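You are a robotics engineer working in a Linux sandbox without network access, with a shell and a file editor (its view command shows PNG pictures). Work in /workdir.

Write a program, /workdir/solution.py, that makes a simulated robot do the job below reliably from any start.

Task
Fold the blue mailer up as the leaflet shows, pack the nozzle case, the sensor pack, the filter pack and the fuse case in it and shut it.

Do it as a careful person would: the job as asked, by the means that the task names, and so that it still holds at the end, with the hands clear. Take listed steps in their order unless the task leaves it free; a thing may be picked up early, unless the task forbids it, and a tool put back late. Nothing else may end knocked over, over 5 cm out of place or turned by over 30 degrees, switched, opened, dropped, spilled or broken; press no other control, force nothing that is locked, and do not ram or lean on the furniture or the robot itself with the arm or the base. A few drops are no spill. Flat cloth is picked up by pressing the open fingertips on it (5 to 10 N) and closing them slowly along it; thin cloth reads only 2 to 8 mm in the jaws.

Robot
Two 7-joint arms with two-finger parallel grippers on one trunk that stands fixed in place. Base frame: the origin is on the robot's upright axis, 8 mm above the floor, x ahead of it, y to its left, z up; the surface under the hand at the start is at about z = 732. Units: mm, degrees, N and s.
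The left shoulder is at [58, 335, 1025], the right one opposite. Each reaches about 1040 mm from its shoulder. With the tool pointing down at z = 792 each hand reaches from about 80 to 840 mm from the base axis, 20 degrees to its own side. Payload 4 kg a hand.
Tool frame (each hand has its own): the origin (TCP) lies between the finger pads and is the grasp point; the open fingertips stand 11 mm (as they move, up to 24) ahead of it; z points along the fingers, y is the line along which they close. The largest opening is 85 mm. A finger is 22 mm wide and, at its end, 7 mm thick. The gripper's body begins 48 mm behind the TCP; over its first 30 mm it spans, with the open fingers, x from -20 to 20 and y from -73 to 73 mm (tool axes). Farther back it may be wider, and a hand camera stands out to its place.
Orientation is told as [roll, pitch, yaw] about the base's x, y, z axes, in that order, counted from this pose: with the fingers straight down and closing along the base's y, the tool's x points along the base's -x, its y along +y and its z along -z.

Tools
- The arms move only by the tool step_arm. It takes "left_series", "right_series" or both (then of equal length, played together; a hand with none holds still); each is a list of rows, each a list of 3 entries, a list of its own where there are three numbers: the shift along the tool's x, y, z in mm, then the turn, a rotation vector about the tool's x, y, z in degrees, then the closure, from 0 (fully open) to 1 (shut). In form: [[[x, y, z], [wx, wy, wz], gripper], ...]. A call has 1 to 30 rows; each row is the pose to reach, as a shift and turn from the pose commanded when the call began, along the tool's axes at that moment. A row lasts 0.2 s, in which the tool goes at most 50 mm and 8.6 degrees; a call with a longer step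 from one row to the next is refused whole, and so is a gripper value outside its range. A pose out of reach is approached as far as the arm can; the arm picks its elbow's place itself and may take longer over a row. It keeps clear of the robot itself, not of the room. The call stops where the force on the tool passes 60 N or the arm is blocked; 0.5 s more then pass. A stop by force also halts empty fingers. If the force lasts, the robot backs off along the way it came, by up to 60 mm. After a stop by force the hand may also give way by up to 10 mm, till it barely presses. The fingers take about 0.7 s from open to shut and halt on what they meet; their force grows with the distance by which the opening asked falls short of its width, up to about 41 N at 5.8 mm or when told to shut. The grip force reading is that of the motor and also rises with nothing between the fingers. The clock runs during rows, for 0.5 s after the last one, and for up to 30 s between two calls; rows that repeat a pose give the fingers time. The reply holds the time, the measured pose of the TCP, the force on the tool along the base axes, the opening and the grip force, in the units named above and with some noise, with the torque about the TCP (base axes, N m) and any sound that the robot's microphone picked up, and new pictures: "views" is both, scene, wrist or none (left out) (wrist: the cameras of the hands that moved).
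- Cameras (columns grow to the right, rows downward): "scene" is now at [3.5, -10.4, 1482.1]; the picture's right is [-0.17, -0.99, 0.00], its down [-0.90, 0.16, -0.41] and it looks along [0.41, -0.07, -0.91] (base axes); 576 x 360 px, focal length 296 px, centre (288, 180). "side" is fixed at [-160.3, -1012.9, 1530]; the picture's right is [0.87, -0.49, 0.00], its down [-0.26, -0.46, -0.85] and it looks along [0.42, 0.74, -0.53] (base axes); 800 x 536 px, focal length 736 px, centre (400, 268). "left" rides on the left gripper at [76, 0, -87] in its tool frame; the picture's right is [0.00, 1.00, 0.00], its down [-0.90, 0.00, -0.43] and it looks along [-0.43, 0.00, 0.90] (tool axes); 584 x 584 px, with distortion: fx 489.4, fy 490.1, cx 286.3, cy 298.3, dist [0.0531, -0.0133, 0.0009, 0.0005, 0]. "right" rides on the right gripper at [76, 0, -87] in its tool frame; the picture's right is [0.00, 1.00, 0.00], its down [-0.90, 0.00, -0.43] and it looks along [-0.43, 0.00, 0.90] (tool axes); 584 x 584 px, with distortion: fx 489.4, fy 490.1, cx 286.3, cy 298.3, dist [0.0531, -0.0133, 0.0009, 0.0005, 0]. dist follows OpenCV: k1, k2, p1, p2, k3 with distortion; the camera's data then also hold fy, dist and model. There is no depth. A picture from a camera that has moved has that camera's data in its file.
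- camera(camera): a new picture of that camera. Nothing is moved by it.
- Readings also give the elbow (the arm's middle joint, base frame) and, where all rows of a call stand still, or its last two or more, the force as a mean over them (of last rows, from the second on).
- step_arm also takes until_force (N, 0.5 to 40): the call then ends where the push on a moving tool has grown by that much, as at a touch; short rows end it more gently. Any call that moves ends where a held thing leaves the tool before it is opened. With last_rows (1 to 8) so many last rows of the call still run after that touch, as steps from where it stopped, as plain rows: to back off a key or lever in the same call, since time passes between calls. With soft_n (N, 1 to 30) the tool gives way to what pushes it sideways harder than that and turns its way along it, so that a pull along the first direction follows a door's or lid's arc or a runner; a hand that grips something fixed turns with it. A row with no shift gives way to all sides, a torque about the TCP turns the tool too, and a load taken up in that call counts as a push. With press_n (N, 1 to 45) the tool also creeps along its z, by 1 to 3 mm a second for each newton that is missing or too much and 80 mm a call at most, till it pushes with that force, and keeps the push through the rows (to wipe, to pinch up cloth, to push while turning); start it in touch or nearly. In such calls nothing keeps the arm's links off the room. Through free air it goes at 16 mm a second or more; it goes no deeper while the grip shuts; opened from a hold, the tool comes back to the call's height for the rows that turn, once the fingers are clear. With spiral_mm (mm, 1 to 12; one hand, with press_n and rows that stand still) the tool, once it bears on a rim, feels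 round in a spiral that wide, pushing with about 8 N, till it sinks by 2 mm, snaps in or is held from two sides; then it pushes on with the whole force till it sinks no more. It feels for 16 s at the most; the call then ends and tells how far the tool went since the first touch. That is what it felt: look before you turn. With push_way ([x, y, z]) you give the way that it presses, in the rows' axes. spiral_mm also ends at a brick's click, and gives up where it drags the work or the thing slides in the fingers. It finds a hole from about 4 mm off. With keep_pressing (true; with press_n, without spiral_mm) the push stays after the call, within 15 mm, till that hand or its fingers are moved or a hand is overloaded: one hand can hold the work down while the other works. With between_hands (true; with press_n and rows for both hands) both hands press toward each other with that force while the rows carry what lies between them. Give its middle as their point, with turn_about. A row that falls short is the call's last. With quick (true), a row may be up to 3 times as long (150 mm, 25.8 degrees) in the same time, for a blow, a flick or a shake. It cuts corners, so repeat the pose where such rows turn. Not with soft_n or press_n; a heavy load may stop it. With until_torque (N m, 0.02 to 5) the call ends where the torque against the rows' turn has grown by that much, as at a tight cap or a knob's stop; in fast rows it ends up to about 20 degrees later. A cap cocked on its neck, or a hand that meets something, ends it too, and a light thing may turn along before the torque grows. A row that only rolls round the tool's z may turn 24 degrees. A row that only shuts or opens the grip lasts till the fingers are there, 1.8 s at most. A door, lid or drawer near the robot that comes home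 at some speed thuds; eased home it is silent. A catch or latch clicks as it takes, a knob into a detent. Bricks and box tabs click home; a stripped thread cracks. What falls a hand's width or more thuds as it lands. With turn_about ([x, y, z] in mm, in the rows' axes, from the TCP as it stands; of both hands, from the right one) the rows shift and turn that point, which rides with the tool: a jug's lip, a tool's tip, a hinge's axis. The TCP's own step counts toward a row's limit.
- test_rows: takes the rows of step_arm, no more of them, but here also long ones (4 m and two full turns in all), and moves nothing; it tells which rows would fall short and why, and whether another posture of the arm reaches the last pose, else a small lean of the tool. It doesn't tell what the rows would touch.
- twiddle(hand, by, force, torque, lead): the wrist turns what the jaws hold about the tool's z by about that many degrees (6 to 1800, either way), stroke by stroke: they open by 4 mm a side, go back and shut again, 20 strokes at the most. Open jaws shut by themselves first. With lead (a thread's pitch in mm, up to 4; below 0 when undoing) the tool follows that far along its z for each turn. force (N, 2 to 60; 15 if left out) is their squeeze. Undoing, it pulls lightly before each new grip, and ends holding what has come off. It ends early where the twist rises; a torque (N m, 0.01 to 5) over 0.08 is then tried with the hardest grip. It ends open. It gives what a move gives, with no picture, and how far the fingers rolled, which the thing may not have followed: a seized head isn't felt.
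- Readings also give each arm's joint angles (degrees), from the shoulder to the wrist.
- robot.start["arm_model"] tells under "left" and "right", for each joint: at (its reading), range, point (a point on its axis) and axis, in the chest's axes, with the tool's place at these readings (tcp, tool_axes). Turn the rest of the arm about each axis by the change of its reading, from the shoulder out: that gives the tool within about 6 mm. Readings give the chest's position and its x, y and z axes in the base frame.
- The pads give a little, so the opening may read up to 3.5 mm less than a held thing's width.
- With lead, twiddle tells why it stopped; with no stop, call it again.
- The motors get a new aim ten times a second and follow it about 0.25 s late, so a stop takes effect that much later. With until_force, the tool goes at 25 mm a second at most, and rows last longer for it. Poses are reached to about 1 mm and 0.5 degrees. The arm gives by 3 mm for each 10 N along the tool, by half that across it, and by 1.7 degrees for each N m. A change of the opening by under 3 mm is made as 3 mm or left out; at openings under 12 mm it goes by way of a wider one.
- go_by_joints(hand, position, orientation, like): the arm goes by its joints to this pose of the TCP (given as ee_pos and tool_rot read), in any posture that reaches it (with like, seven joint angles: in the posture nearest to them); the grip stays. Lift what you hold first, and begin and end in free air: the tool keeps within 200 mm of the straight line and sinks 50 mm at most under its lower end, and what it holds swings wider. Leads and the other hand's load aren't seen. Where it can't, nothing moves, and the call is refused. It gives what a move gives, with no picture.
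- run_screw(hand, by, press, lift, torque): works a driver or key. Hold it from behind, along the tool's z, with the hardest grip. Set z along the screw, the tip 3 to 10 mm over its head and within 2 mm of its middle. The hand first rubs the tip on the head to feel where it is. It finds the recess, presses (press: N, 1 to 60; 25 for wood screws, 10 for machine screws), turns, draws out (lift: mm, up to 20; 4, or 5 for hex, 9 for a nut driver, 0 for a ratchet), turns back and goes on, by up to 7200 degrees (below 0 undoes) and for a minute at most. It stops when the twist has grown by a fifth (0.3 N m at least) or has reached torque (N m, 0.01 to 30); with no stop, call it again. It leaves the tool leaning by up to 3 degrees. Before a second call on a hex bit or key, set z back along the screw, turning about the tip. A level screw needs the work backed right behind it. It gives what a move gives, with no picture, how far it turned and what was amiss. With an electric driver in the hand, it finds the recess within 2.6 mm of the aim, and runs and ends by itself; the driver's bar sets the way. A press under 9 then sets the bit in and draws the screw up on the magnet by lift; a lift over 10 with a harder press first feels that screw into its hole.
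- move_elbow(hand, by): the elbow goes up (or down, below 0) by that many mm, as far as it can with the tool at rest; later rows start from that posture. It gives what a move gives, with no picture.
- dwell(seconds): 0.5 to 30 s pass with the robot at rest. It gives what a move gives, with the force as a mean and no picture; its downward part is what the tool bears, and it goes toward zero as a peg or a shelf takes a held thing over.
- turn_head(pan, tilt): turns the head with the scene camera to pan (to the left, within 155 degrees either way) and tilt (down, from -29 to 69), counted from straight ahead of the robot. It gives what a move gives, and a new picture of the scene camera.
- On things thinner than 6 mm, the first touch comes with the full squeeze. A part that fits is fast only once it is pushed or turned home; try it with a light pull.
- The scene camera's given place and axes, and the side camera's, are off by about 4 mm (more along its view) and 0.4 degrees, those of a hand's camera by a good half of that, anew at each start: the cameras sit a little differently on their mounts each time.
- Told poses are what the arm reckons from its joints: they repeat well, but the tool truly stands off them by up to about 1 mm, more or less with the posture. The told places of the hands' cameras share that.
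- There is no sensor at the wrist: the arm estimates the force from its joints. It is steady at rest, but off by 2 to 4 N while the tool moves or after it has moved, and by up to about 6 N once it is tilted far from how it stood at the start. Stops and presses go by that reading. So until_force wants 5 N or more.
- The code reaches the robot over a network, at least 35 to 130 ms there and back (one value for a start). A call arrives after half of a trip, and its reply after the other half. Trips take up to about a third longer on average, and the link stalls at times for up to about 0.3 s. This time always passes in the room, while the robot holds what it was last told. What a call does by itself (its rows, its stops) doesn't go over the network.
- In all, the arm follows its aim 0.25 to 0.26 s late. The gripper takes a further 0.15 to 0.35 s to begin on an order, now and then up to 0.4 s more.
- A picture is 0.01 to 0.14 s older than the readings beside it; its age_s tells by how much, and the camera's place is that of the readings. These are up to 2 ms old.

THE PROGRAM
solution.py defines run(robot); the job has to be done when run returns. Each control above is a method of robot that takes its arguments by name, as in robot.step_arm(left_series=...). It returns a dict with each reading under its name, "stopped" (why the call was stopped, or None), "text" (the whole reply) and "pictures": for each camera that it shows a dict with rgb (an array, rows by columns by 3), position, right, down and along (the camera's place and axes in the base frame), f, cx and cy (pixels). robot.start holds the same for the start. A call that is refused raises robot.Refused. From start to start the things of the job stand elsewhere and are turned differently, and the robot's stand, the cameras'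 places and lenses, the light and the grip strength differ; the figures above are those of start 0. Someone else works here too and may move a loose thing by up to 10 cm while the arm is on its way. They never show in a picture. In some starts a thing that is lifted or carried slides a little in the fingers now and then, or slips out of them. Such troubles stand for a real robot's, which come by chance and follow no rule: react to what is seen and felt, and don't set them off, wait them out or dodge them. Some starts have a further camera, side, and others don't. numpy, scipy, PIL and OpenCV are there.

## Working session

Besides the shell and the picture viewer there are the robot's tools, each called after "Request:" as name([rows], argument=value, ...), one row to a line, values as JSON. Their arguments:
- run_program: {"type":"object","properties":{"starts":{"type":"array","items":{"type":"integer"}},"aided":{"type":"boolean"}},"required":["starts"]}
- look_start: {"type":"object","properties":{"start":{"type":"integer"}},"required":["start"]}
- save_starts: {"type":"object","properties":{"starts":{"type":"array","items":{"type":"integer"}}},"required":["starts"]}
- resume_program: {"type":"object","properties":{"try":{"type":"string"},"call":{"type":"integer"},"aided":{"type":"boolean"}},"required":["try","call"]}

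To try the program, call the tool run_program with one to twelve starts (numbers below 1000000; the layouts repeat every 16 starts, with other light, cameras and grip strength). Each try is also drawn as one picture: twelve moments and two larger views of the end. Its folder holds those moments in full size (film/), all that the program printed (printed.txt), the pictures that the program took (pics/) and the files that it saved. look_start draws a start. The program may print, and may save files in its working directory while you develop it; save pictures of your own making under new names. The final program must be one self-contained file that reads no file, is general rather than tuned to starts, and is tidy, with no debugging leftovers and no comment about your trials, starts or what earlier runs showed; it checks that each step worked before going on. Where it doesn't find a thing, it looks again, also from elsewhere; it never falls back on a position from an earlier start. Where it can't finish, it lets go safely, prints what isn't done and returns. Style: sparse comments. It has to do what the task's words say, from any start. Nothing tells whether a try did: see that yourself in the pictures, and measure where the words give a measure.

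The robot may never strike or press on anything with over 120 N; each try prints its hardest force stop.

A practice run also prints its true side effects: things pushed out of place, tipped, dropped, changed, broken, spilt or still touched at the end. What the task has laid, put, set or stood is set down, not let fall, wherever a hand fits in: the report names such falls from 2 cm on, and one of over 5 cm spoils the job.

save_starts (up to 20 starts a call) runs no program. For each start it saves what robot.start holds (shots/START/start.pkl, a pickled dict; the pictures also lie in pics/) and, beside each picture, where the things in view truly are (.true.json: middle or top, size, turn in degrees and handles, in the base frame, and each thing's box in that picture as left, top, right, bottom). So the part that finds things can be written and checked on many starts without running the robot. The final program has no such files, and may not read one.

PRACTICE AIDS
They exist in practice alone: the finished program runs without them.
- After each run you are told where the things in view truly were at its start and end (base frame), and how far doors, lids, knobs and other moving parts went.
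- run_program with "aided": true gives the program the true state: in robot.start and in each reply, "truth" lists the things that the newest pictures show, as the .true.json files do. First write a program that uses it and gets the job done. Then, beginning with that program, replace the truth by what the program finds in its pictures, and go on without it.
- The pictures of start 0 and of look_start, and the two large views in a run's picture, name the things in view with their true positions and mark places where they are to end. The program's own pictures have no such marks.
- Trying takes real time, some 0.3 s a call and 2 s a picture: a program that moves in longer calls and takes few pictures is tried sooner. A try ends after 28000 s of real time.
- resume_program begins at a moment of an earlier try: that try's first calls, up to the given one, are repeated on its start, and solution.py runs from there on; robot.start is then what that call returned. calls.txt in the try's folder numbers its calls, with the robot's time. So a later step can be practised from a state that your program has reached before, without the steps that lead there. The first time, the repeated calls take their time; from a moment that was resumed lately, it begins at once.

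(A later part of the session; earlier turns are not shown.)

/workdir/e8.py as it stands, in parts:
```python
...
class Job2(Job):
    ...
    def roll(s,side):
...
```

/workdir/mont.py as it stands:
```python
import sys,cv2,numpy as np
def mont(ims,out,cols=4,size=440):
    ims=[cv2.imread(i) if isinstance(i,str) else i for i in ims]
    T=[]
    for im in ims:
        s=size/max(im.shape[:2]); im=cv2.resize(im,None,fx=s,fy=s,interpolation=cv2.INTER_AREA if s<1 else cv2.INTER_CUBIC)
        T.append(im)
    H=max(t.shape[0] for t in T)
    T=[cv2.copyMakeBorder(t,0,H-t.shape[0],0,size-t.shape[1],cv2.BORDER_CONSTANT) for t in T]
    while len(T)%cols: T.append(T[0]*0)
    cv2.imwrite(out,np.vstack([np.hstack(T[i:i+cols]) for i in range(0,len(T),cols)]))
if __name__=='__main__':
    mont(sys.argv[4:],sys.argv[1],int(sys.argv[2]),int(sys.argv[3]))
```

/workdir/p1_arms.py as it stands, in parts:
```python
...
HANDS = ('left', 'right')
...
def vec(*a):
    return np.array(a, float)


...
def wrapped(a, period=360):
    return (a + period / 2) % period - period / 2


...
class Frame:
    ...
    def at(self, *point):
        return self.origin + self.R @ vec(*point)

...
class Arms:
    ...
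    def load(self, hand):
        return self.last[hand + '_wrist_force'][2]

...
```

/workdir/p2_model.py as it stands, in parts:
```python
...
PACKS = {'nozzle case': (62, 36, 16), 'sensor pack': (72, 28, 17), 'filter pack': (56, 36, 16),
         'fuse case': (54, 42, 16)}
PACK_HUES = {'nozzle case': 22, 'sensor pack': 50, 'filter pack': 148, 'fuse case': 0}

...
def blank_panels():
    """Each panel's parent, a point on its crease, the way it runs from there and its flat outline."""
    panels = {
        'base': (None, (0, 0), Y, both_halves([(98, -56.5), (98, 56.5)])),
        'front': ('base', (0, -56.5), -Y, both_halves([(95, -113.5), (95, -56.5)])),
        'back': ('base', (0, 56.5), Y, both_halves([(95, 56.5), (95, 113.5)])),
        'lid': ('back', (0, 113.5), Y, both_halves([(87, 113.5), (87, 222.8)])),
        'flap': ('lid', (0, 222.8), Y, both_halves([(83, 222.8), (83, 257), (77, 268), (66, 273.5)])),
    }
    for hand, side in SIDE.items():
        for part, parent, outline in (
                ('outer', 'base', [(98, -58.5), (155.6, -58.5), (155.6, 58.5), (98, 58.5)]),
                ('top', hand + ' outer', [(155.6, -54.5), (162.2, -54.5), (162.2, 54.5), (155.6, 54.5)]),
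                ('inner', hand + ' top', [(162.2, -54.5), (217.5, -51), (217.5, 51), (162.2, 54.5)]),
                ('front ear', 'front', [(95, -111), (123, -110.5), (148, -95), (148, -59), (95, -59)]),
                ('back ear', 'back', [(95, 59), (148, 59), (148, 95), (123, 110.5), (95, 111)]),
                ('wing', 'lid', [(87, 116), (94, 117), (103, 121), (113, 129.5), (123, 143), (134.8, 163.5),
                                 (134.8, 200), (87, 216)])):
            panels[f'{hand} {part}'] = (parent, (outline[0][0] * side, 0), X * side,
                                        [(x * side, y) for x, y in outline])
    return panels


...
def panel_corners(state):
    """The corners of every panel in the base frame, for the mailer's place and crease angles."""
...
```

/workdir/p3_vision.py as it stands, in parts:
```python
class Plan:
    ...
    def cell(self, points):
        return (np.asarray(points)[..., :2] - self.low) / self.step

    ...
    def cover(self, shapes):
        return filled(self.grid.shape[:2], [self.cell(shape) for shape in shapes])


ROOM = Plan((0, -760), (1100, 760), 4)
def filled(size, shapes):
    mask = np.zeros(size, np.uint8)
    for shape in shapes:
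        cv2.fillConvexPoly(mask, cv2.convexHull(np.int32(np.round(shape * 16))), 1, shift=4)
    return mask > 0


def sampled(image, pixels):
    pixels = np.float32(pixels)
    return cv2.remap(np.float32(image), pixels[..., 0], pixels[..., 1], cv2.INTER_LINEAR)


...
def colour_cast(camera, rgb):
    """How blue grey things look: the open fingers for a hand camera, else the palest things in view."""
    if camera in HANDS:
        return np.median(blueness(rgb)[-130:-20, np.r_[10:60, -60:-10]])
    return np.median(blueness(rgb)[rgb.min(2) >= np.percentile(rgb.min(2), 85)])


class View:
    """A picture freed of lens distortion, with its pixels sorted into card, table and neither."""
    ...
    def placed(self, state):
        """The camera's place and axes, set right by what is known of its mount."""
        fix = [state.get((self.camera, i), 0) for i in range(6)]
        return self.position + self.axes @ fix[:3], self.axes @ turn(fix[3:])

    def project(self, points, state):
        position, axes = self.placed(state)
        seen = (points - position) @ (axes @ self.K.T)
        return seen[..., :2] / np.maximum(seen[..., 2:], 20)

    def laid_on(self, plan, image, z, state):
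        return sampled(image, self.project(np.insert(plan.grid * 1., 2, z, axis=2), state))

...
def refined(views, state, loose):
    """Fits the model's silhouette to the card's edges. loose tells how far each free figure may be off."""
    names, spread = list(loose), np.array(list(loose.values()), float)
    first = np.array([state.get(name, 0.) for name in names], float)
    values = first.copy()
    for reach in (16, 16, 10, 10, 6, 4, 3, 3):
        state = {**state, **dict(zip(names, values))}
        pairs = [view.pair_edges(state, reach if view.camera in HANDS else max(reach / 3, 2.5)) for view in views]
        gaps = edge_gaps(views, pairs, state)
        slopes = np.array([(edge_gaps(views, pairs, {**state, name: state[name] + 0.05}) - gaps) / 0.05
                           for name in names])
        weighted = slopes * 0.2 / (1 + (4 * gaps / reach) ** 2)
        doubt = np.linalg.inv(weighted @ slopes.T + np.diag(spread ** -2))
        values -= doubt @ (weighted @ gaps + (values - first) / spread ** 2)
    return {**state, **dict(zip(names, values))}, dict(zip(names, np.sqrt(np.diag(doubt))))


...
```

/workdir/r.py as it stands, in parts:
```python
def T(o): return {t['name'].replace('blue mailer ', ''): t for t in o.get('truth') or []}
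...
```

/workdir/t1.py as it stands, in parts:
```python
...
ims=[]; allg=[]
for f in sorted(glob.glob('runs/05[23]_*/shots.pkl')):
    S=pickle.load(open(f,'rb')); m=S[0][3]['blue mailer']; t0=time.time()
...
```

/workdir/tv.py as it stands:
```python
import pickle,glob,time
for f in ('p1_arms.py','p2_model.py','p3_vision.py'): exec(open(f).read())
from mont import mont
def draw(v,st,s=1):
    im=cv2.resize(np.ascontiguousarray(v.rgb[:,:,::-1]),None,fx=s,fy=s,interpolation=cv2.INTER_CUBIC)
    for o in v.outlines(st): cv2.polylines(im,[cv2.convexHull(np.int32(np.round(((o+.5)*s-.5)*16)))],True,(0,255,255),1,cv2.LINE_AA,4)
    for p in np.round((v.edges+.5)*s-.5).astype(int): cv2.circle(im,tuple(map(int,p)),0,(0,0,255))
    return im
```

View /workdir/v/m1.png

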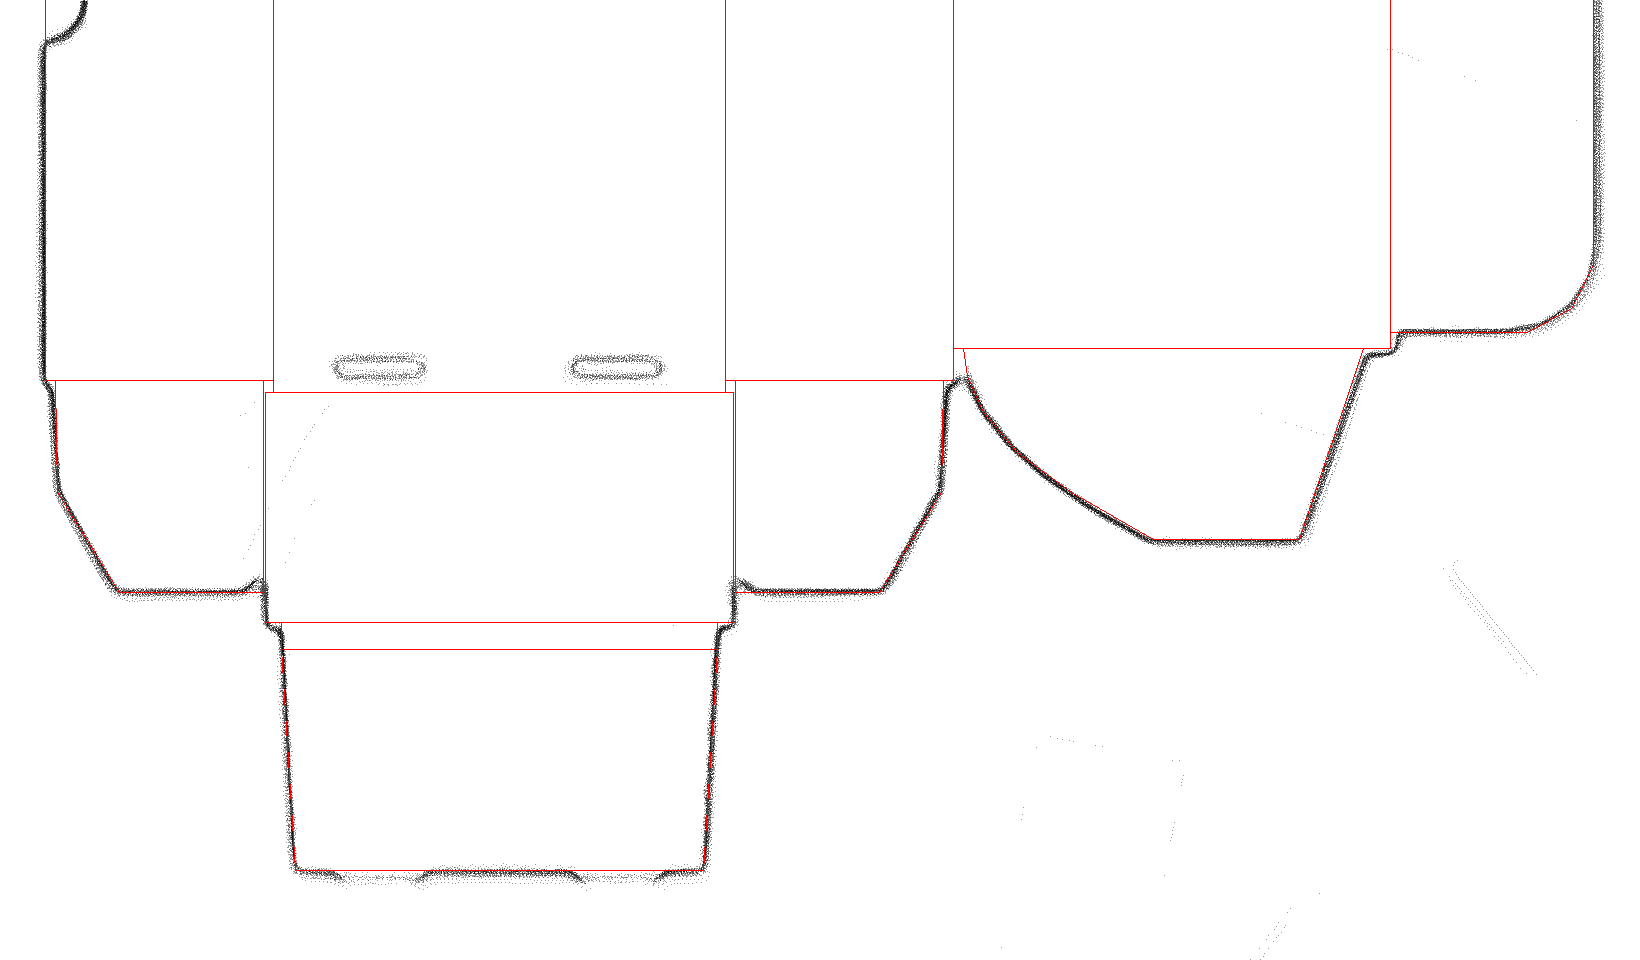

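```bash
cd /workdir && python3 - <<'E'
s=open('p2_model.py').read()
s=s.replace("(95, -111)","(95, -112.5)").replace("(95, 111)","(95, 112.5)").replace("(134.8, 163.5)","(135.2, 163.5)").replace("(134.8, 200), (87, 216)","(135.2, 200), (87, 217.5)").replace("(66, 273.5)","(66, 274)").replace("(217.5, -51), (217.5, 51)","(217.8, -51), (217.8, 51)").replace("(87, 116), (94, 117), (103, 121), (113, 129.5), (123, 143)","(87, 116), (94, 116.5), (103, 121), (113, 129.5), (123, 142.5)")
open('p2_model.py','w').write(s)
s=open('p3_vision.py').read()
s=s.replace('''    def laid_on(''','''    def on_level(self, pixels, z, state):
        position, axes = self.placed(state)
        rays = np.c_[pixels, np.ones(len(pixels))] @ (axes @ np.linalg.inv(self.K)).T
        return (position + rays * (z - position[2]) / np.minimum(rays[:, 2:], -0.05))[:, :2]

    def laid_on(''')
s=s.replace("slopes * 0.2 /","slopes * 0.03 /")
s+='''

def table_map(view, state):
    """The table's top on the room's map, and the part of it that large things such as the leaflet take up."""
    bare = view.laid_on(ROOM, view.table, state['z'], state) > 0.5
    parts, _ = ndimage.label(ndimage.binary_opening(bare, iterations=3))
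    largest = parts == np.bincount(parts[parts > 0]).argmax()
    top = filled(bare.shape, [np.argwhere(largest)[:, ::-1]])
    mailer = ndimage.binary_dilation(ROOM.cover(panel_corners(state)), iterations=4)
    return top, ndimage.binary_opening(top & ~bare & ~mailer, np.ones((25, 25)))


def rectangle(place, length, width, z=0):
    return np.array([place.at(i * length / 2, j * width / 2, z) for i, j in ((1, 1), (1, -1), (-1, -1), (-1, 1))])


def rectangles(view, state, image, levels, floor, height):
    """The pack-sized patches of an image above each level: their place, their sides and how square they are."""
    zoom = 1 if view.camera in HANDS else 3
    image = cv2.resize(image, None, fx=zoom, fy=zoom)
    for level in levels:
        contours, tree = cv2.findContours(np.uint8(image > level), cv2.RETR_CCOMP, cv2.CHAIN_APPROX_SIMPLE)
        for i, contour in enumerate(contours):
            if tree[0, i, 3] < 0 and cv2.contourArea(contour) > 150:
                points = np.float32(view.on_level((cv2.convexHull(contour)[:, 0] + 0.5) / zoom - 0.5, floor + height, state))
                centre, (a, b), yaw = cv2.minAreaRect(points)
                if 35 < max(a, b) < 95 and 12 < min(a, b) < 60:
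                    yield (Frame([*centre, floor], yaw + 90 * (a < b)), vec(max(a, b), min(a, b)),
                           cv2.contourArea(points) / (a * b))


def hue(rgb):
    return cv2.cvtColor(np.float32(rgb)[None, None], cv2.COLOR_RGB2HSV)[0, 0, 0]


def labelled_packs(view, state, floor):
    """Packs that lie label up on this floor, known by the label's size and the colour round it; likeliest first."""
    pale = cv2.morphologyEx(view.rgb.min(2), cv2.MORPH_CLOSE, np.ones((3, 3)))
    slack, found = 1 if view.camera in HANDS else 3.5, []
    for place, sides, squareness in rectangles(view, state, pale, np.geomspace(40, 240, 22), floor, 16):
        label = sampled(view.rgb, view.project(np.linspace(place.at(0, 0, 16), rectangle(place, *sides - 4, 16), 12), state))
        white = np.percentile(label, 70, axis=(0, 1)) + 1
        for name, (length, width, height) in PACKS.items():
            corners = rectangle(place, length - 2.5, width - 2.5, height - slack + 1)
            rim = sampled(view.rgb, view.project(np.linspace(corners, np.roll(corners, 1, 0), 12), state)).reshape(-1, 3) / white
            colour = np.median(rim[np.argsort(rim.min(1))[:14]], axis=0)
            doubt = (np.sum(((sides - LABEL * vec(length, width)) / (1.5 * slack)) ** 2) + ((1 - squareness) / (0.05 * slack)) ** 2
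                     + (wrapped(hue(colour) - PACK_HUES[name][0]) / PACK_HUES[name][1]) ** 2)
            if doubt < 14 and colour.min() < 0.8 * colour.max():
                found.append((doubt, name, place,sides,hue(colour)))
    return sorted(found, key=lambda item: item[0])
'''
open('p3_vision.py','w').write(s)
s=open('p2_model.py').read()
s=s.replace("PACK_HUES = {'nozzle case': 22, 'sensor pack': 50, 'filter pack': 148, 'fuse case': 0}","PACK_HUES = {'nozzle case': (22, 8), 'sensor pack': (49, 8), 'filter pack': (140, 25), 'fuse case': (0, 10)}\nLABEL = vec(0.9, 0.85)")
open('p2_model.py','w').write(s)
E
cat > t2.py <<'E'
exec(open('tv.py').read())
ims=[]
for f in sorted(glob.glob('runs/05[23]_*/shots.pkl')):
    S=pickle.load(open(f,'rb')); T=S[0][3]; t0=time.time(); st=pickle.load(open(f.replace('shots','state'),'rb'))
    cast={c:colour_cast(c,p['rgb']) for _,c,p,_,_ in S[:3]}
    V=[View(c,p,cast[c]) for _,c,p,_,_ in S]
    top,big=table_map(V[0],st); im=np.uint8(V[0].laid_on(ROOM,V[0].rgb,st['z'],st))[:,:,::-1].copy(); im[~top]//=3; im[big,2]=255; ims.append(im)
    for v,names in [(V[0],list(PACKS))]+[(V[7+i],[n]) for i,n in enumerate(PACKS)]:
        R=labelled_packs(v,st,st['z'])
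        if v.camera=='scene': R=[r for r in R if sampled(top,ROOM.cell(r[2].origin)[None,None])[0,0]>.5]
        for n in names:
            r=[q for q in R if q[1]==n]
            if not r: print(f,n,'NONE'); continue
            d,_,p,sides,h=r[0]; alt=[q[0] for q in r if np.linalg.norm(q[2].origin-p.origin)>20]
            print(v.camera[0],n[:3],'%.1f'%d,np.round(p.origin[:2]-T[n]['centre'][:2]).astype(int),'%.0f'%wrapped(p.yaw-T[n]['yaw'],180),(vec(*PACKS[n][:2])-sides).round(1),'h%.0f'%h,'ALT%.1f'%alt[0] if alt else '',end='|')
    print('%.1f'%(time.time()-t0))
mont(ims,'v/m1.png',4,380)
E
python3 t1.py; python3 t2.py
```

```text
start13 [ 1.  1.  3. -1.] [0.2 0.3 0.1 0.6] [-1.3  0.8 -1.2  0.3] [0.15 0.09 1.54] g [(-0.15, 0.37), (-0.0, 0.65), (-0.36, 0.72)] mis 0.001 0.8s
     [[-0.2, 0.8, -0.3, -0.1, -0.0, 0.1], [-2.0, -0.1, -1.2, -0.1, 0.0, -0.0], [0.1, -0.7, 0.7, -0.1, 0.1, -0.1]]
start2/ [ 0. -3.  2.  3.] [ 3.2  1.6 -3.3  0.1] [-0.3  0.  -2.6  0.3] [0.1  0.14 1.55] g [(-0.19, 0.28), (-0.16, 0.63), (-0.23, 0.51)] mis 0.002 0.7s
     [[0.5, 1.0, -1.6, -0.1, 0.1, -0.1], [1.0, 1.4, 2.9, 0.1, -0.2, -0.1], [1.1, 2.2, -0.9, -0.1, 0.2, 0.1]]
start3/ [-2.  2.  4.  0.] [ 3.6  2.1 -4.1  0. ] [-0.6 -0.3 -0.7  0.7] [0.13 0.14 1.57] g [(-0.4, 0.42), (-0.09, 0.68), (-0.16, 0.66)] mis 0.005 0.7s
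     [[0.4, 0.4, -1.6, -0.0, 0.1, -0.1], [-1.4, 1.5, -2.0, -0.1, 0.2, -0.2], [0.1, -1.2, 2.6, -0.1, 0.3, -0.2]]
start5/ [-9.  5.  7.  2.] [-1.9  5.2  1.1 -0.1] [ 0.3 -0.3 -3.  -0.7] [0.17 0.1  1.56] g [(-0.03, 0.4), (0.09, 0.64), (-0.33, 0.74)] mis 0.001 0.7s
     [[1.2, 0.1, 0.3, -0.0, 0.2, 0.1], [0.7, -0.0, 0.5, -0.1, 0.1, 0.1], [2.0, -2.2, -2.0, -0.1, -0.2, 0.1]]
start15 [ 6. -1. -2. -2.] [ 5.5 -1.5 -0.5 -0.2] [-0.6  0.9 -0.6 -0.3] [0.14 0.15 1.57] g [(-0.16, 0.41), (-0.04, 0.68), (-0.14, 0.59)] mis 0.002 0.7s
     [[-0.6, 1.2, -0.1, -0.2, -0.1, 0.0], [-0.2, 0.9, 1.3, -0.1, 0.1, 0.0], [0.7, 0.3, -0.9, -0.1, 0.2, -0.1]]
start7/ [10.  0.  2.  0.] [ 8.5 -0.5  1.5  0.2] [ 0.9 -0.1  2.7 -0.2] [0.12 0.14 1.56] g [(-0.29, 0.35), (0.09, 0.71), (-0.3, 0.62)] mis 0.001 0.7s
     [[-0.1, 2.0, -1.4, -0.2, 0.0, 0.1], [0.8, 2.7, 0.1, -0.0, 0.0, -0.1], [1.8, 0.2, 1.5, -0.3, 0.4, -0.0]]
start8/ [ 3. -3. -3.  0.] [ 3.8 -1.8 -2.7 -0.4] [ 1.4  1.1  0.9 -0.3] [0.16 0.17 1.61] g [(-0.21, 0.25), (-0.51, 0.81), (-0.14, 0.56)] mis 0.006 0.7s
     [[-0.6, 0.2, -0.6, 0.0, -0.1, -0.0], [-0.0, -0.5, -4.2, -0.0, 0.2, -0.1], [-0.2, -0.6, 4.1, 0.0, 0.1, -0.2]]
start9/ [5. 5. 9. 0.] [5.4 3.7 5.3 0.3] [0.5 0.9 2.6 0.3] [0.12 0.12 1.56] g [(-0.25, 0.39), (-0.05, 0.67), (-0.2, 0.64)] mis 0.001 0.7s
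     [[0.7, 1.5, -0.5, -0.2, 0.1, -0.0], [0.7, -0.4, -0.8, -0.1, 0.1, -0.0], [-1.6, 0.6, 0.7, -0.1, 0.2, -0.3]]
s noz 0.1 [0 3] 1 [6.1 5.3] h24 ALT3.7|s sen 0.2 [-1  3] 1 [5.6 4.8] h47 ALT9.5|s fil 0.5 [0 0] -3 [7.3 6.4] h129 |s fus 1.6 [ 0 -3] 1 [4.9 4. ] h12 ALT9.3|l noz 1.7 [-1  0] -0 [6.2 6.4] h31 |l sen 2.8 [-2  0] 0 [5.6 6. ] h46 |r fil 2.1 [0 0] -0 [7.1 6.9] h138 |r fus 3.1 [ 1 -1] 0 [6.7 6.9] h15 |0.8
s noz 1.1 [0 1] -1 [8.  7.6] h29 ALT3.8|s sen 0.2 [2 1] -0 [7.5 5.8] h50 ALT4.9|s fil 0.0 [-2 -2] -0 [6.2 5.5] h141 |s fus 1.3 [-2 -1] -0 [7.  6.7] h11 ALT12.3|l noz 1.1 [0 0] -1 [6.6 6.6] h27 |l sen 3.3 [-1  0] 0 [6.2 6.7] h47 |r fil 1.5 [0 0] -0 [6.8 6.7] h148 |r fus 1.7 [0 0] -0 [6.5 6.7] h11 |0.9
s noz 0.1 [2 0] 0 [6. 6.] h20 ALT8.3|s sen 0.2 [3 1] 0 [5.3 5. ] h49 ALT9.4|s fil 0.7 [-2  1] -1 [5.2 5.8] h120 ALT11.6|s fus 0.1 [-2  1] -1 [5.7 5.9] h2 ALT8.8|l noz 0.5 [-1 -1] 1 [6.  6.4] h21 |l sen 2.8 [-2 -1] 1 [6.  6.2] h44 |r fil 1.7 [-1  0] 0 [6.8 6.9] h137 |r fus 1.6 [0 0] -0 [6.8 6.9] h353 |0.8
s noz 0.4 [0 1] -0 [7.3 7.2] h19 ALT6.3|s sen 0.7 [2 3] -1 [5.8 4.5] h44 ALT10.1|s fil 0.3 [-1 -1] 1 [7.3 7.8] h140 |s fus 0.3 [ 1 -2] -2 [5.5 5.8] h4 ALT6.7|l noz 1.3 [ 1 -1] -1 [6.7 6.7] h27 |l sen 2.8 [0 0] -0 [5.9 6.3] h50 |r fil 2.4 [0 0] -0 [6.9 7.1] h154 |r fus 1.4 [0 0] -0 [6.5 6.5] h9 |0.7
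s noz 0.5 [-3  1] 1 [6.7 6.1] h17 ALT9.9|s sen 0.5 [-1  2] -0 [4.2 4.6] h48 ALT12.8|s fil 0.3 [ 1 -2] 2 [6.7 6.6] h131 |s fus 0.2 [3 0] 1 [6.  5.4] h358 ALT6.0|l noz 0.9 [-2  0] -0 [6.2 6.5] h17 |l sen 3.8 [-2  1] 1 [6.1 6.6] h42 |r fil 1.9 [0 0] -0 [6.9 7. ] h139 |r fus 1.4 [2 1] 0 [6.8 6.8] h354 |0.7
s noz 0.4 [ 0 -1] -0 [5.7 5.1] h18 ALT7.2|s sen 0.8 [ 1 -2] -1 [7.3 3.1] h44 ALT10.6|s fil 0.1 [ 4 -2] -0 [5.8 5.4] h136 |s fus 0.2 [ 2 -1] 2 [7.3 6.3] h360 ALT5.9|l noz 1.0 [1 0] -0 [6.8 6.8] h21 |l sen 3.9 [ 0 -1] -0 [6.6 7. ] h46 |r fil 2.1 [ 0 -1] 0 [6.8 7.1] h147 |r fus 0.6 [1 0] 0 [6.5 6.5] h359 |0.8
s noz 1.7 [1 2] 1 [4.5 5.4] h12 ALT10.6|s sen 0.2 [3 3] -1 [5.6 5. ] h48 |s fil 0.2 [0 0] -0 [5.4 5.4] h129 |s fus 0.2 [1 0] -1 [6.4 5.2] h4 ALT4.7|l noz 1.7 [0 0] 0 [6.8 6.9] h16 |l sen 2.7 [0 1] -0 [6.1 6.4] h49 |r fil 1.7 [1 0] -0 [6.7 6.7] h155 |r fus 0.5 [1 0] -0 [6.4 6.5] h0 |0.9
s noz 0.2 [0 0] 1 [8.2 5.9] h22 ALT8.9|s sen 0.5 [2 2] 3 [6.8 7.3] h49 ALT12.7|s fil 0.2 [1 1] 2 [4.8 5.4] h142 |s fus 0.2 [1 1] 2 [7.4 7. ] h1 ALT7.8|l noz 0.9 [1 0] -0 [6.4 6.8] h21 |l sen 2.2 [0 0] 0 [6.1 6.1] h48 |r fil 1.1 [ 1 -1] 1 [6.4 6.4] h156 |r fus 1.1 [1 0] 1 [6.6 6.4] h7 |0.9
```

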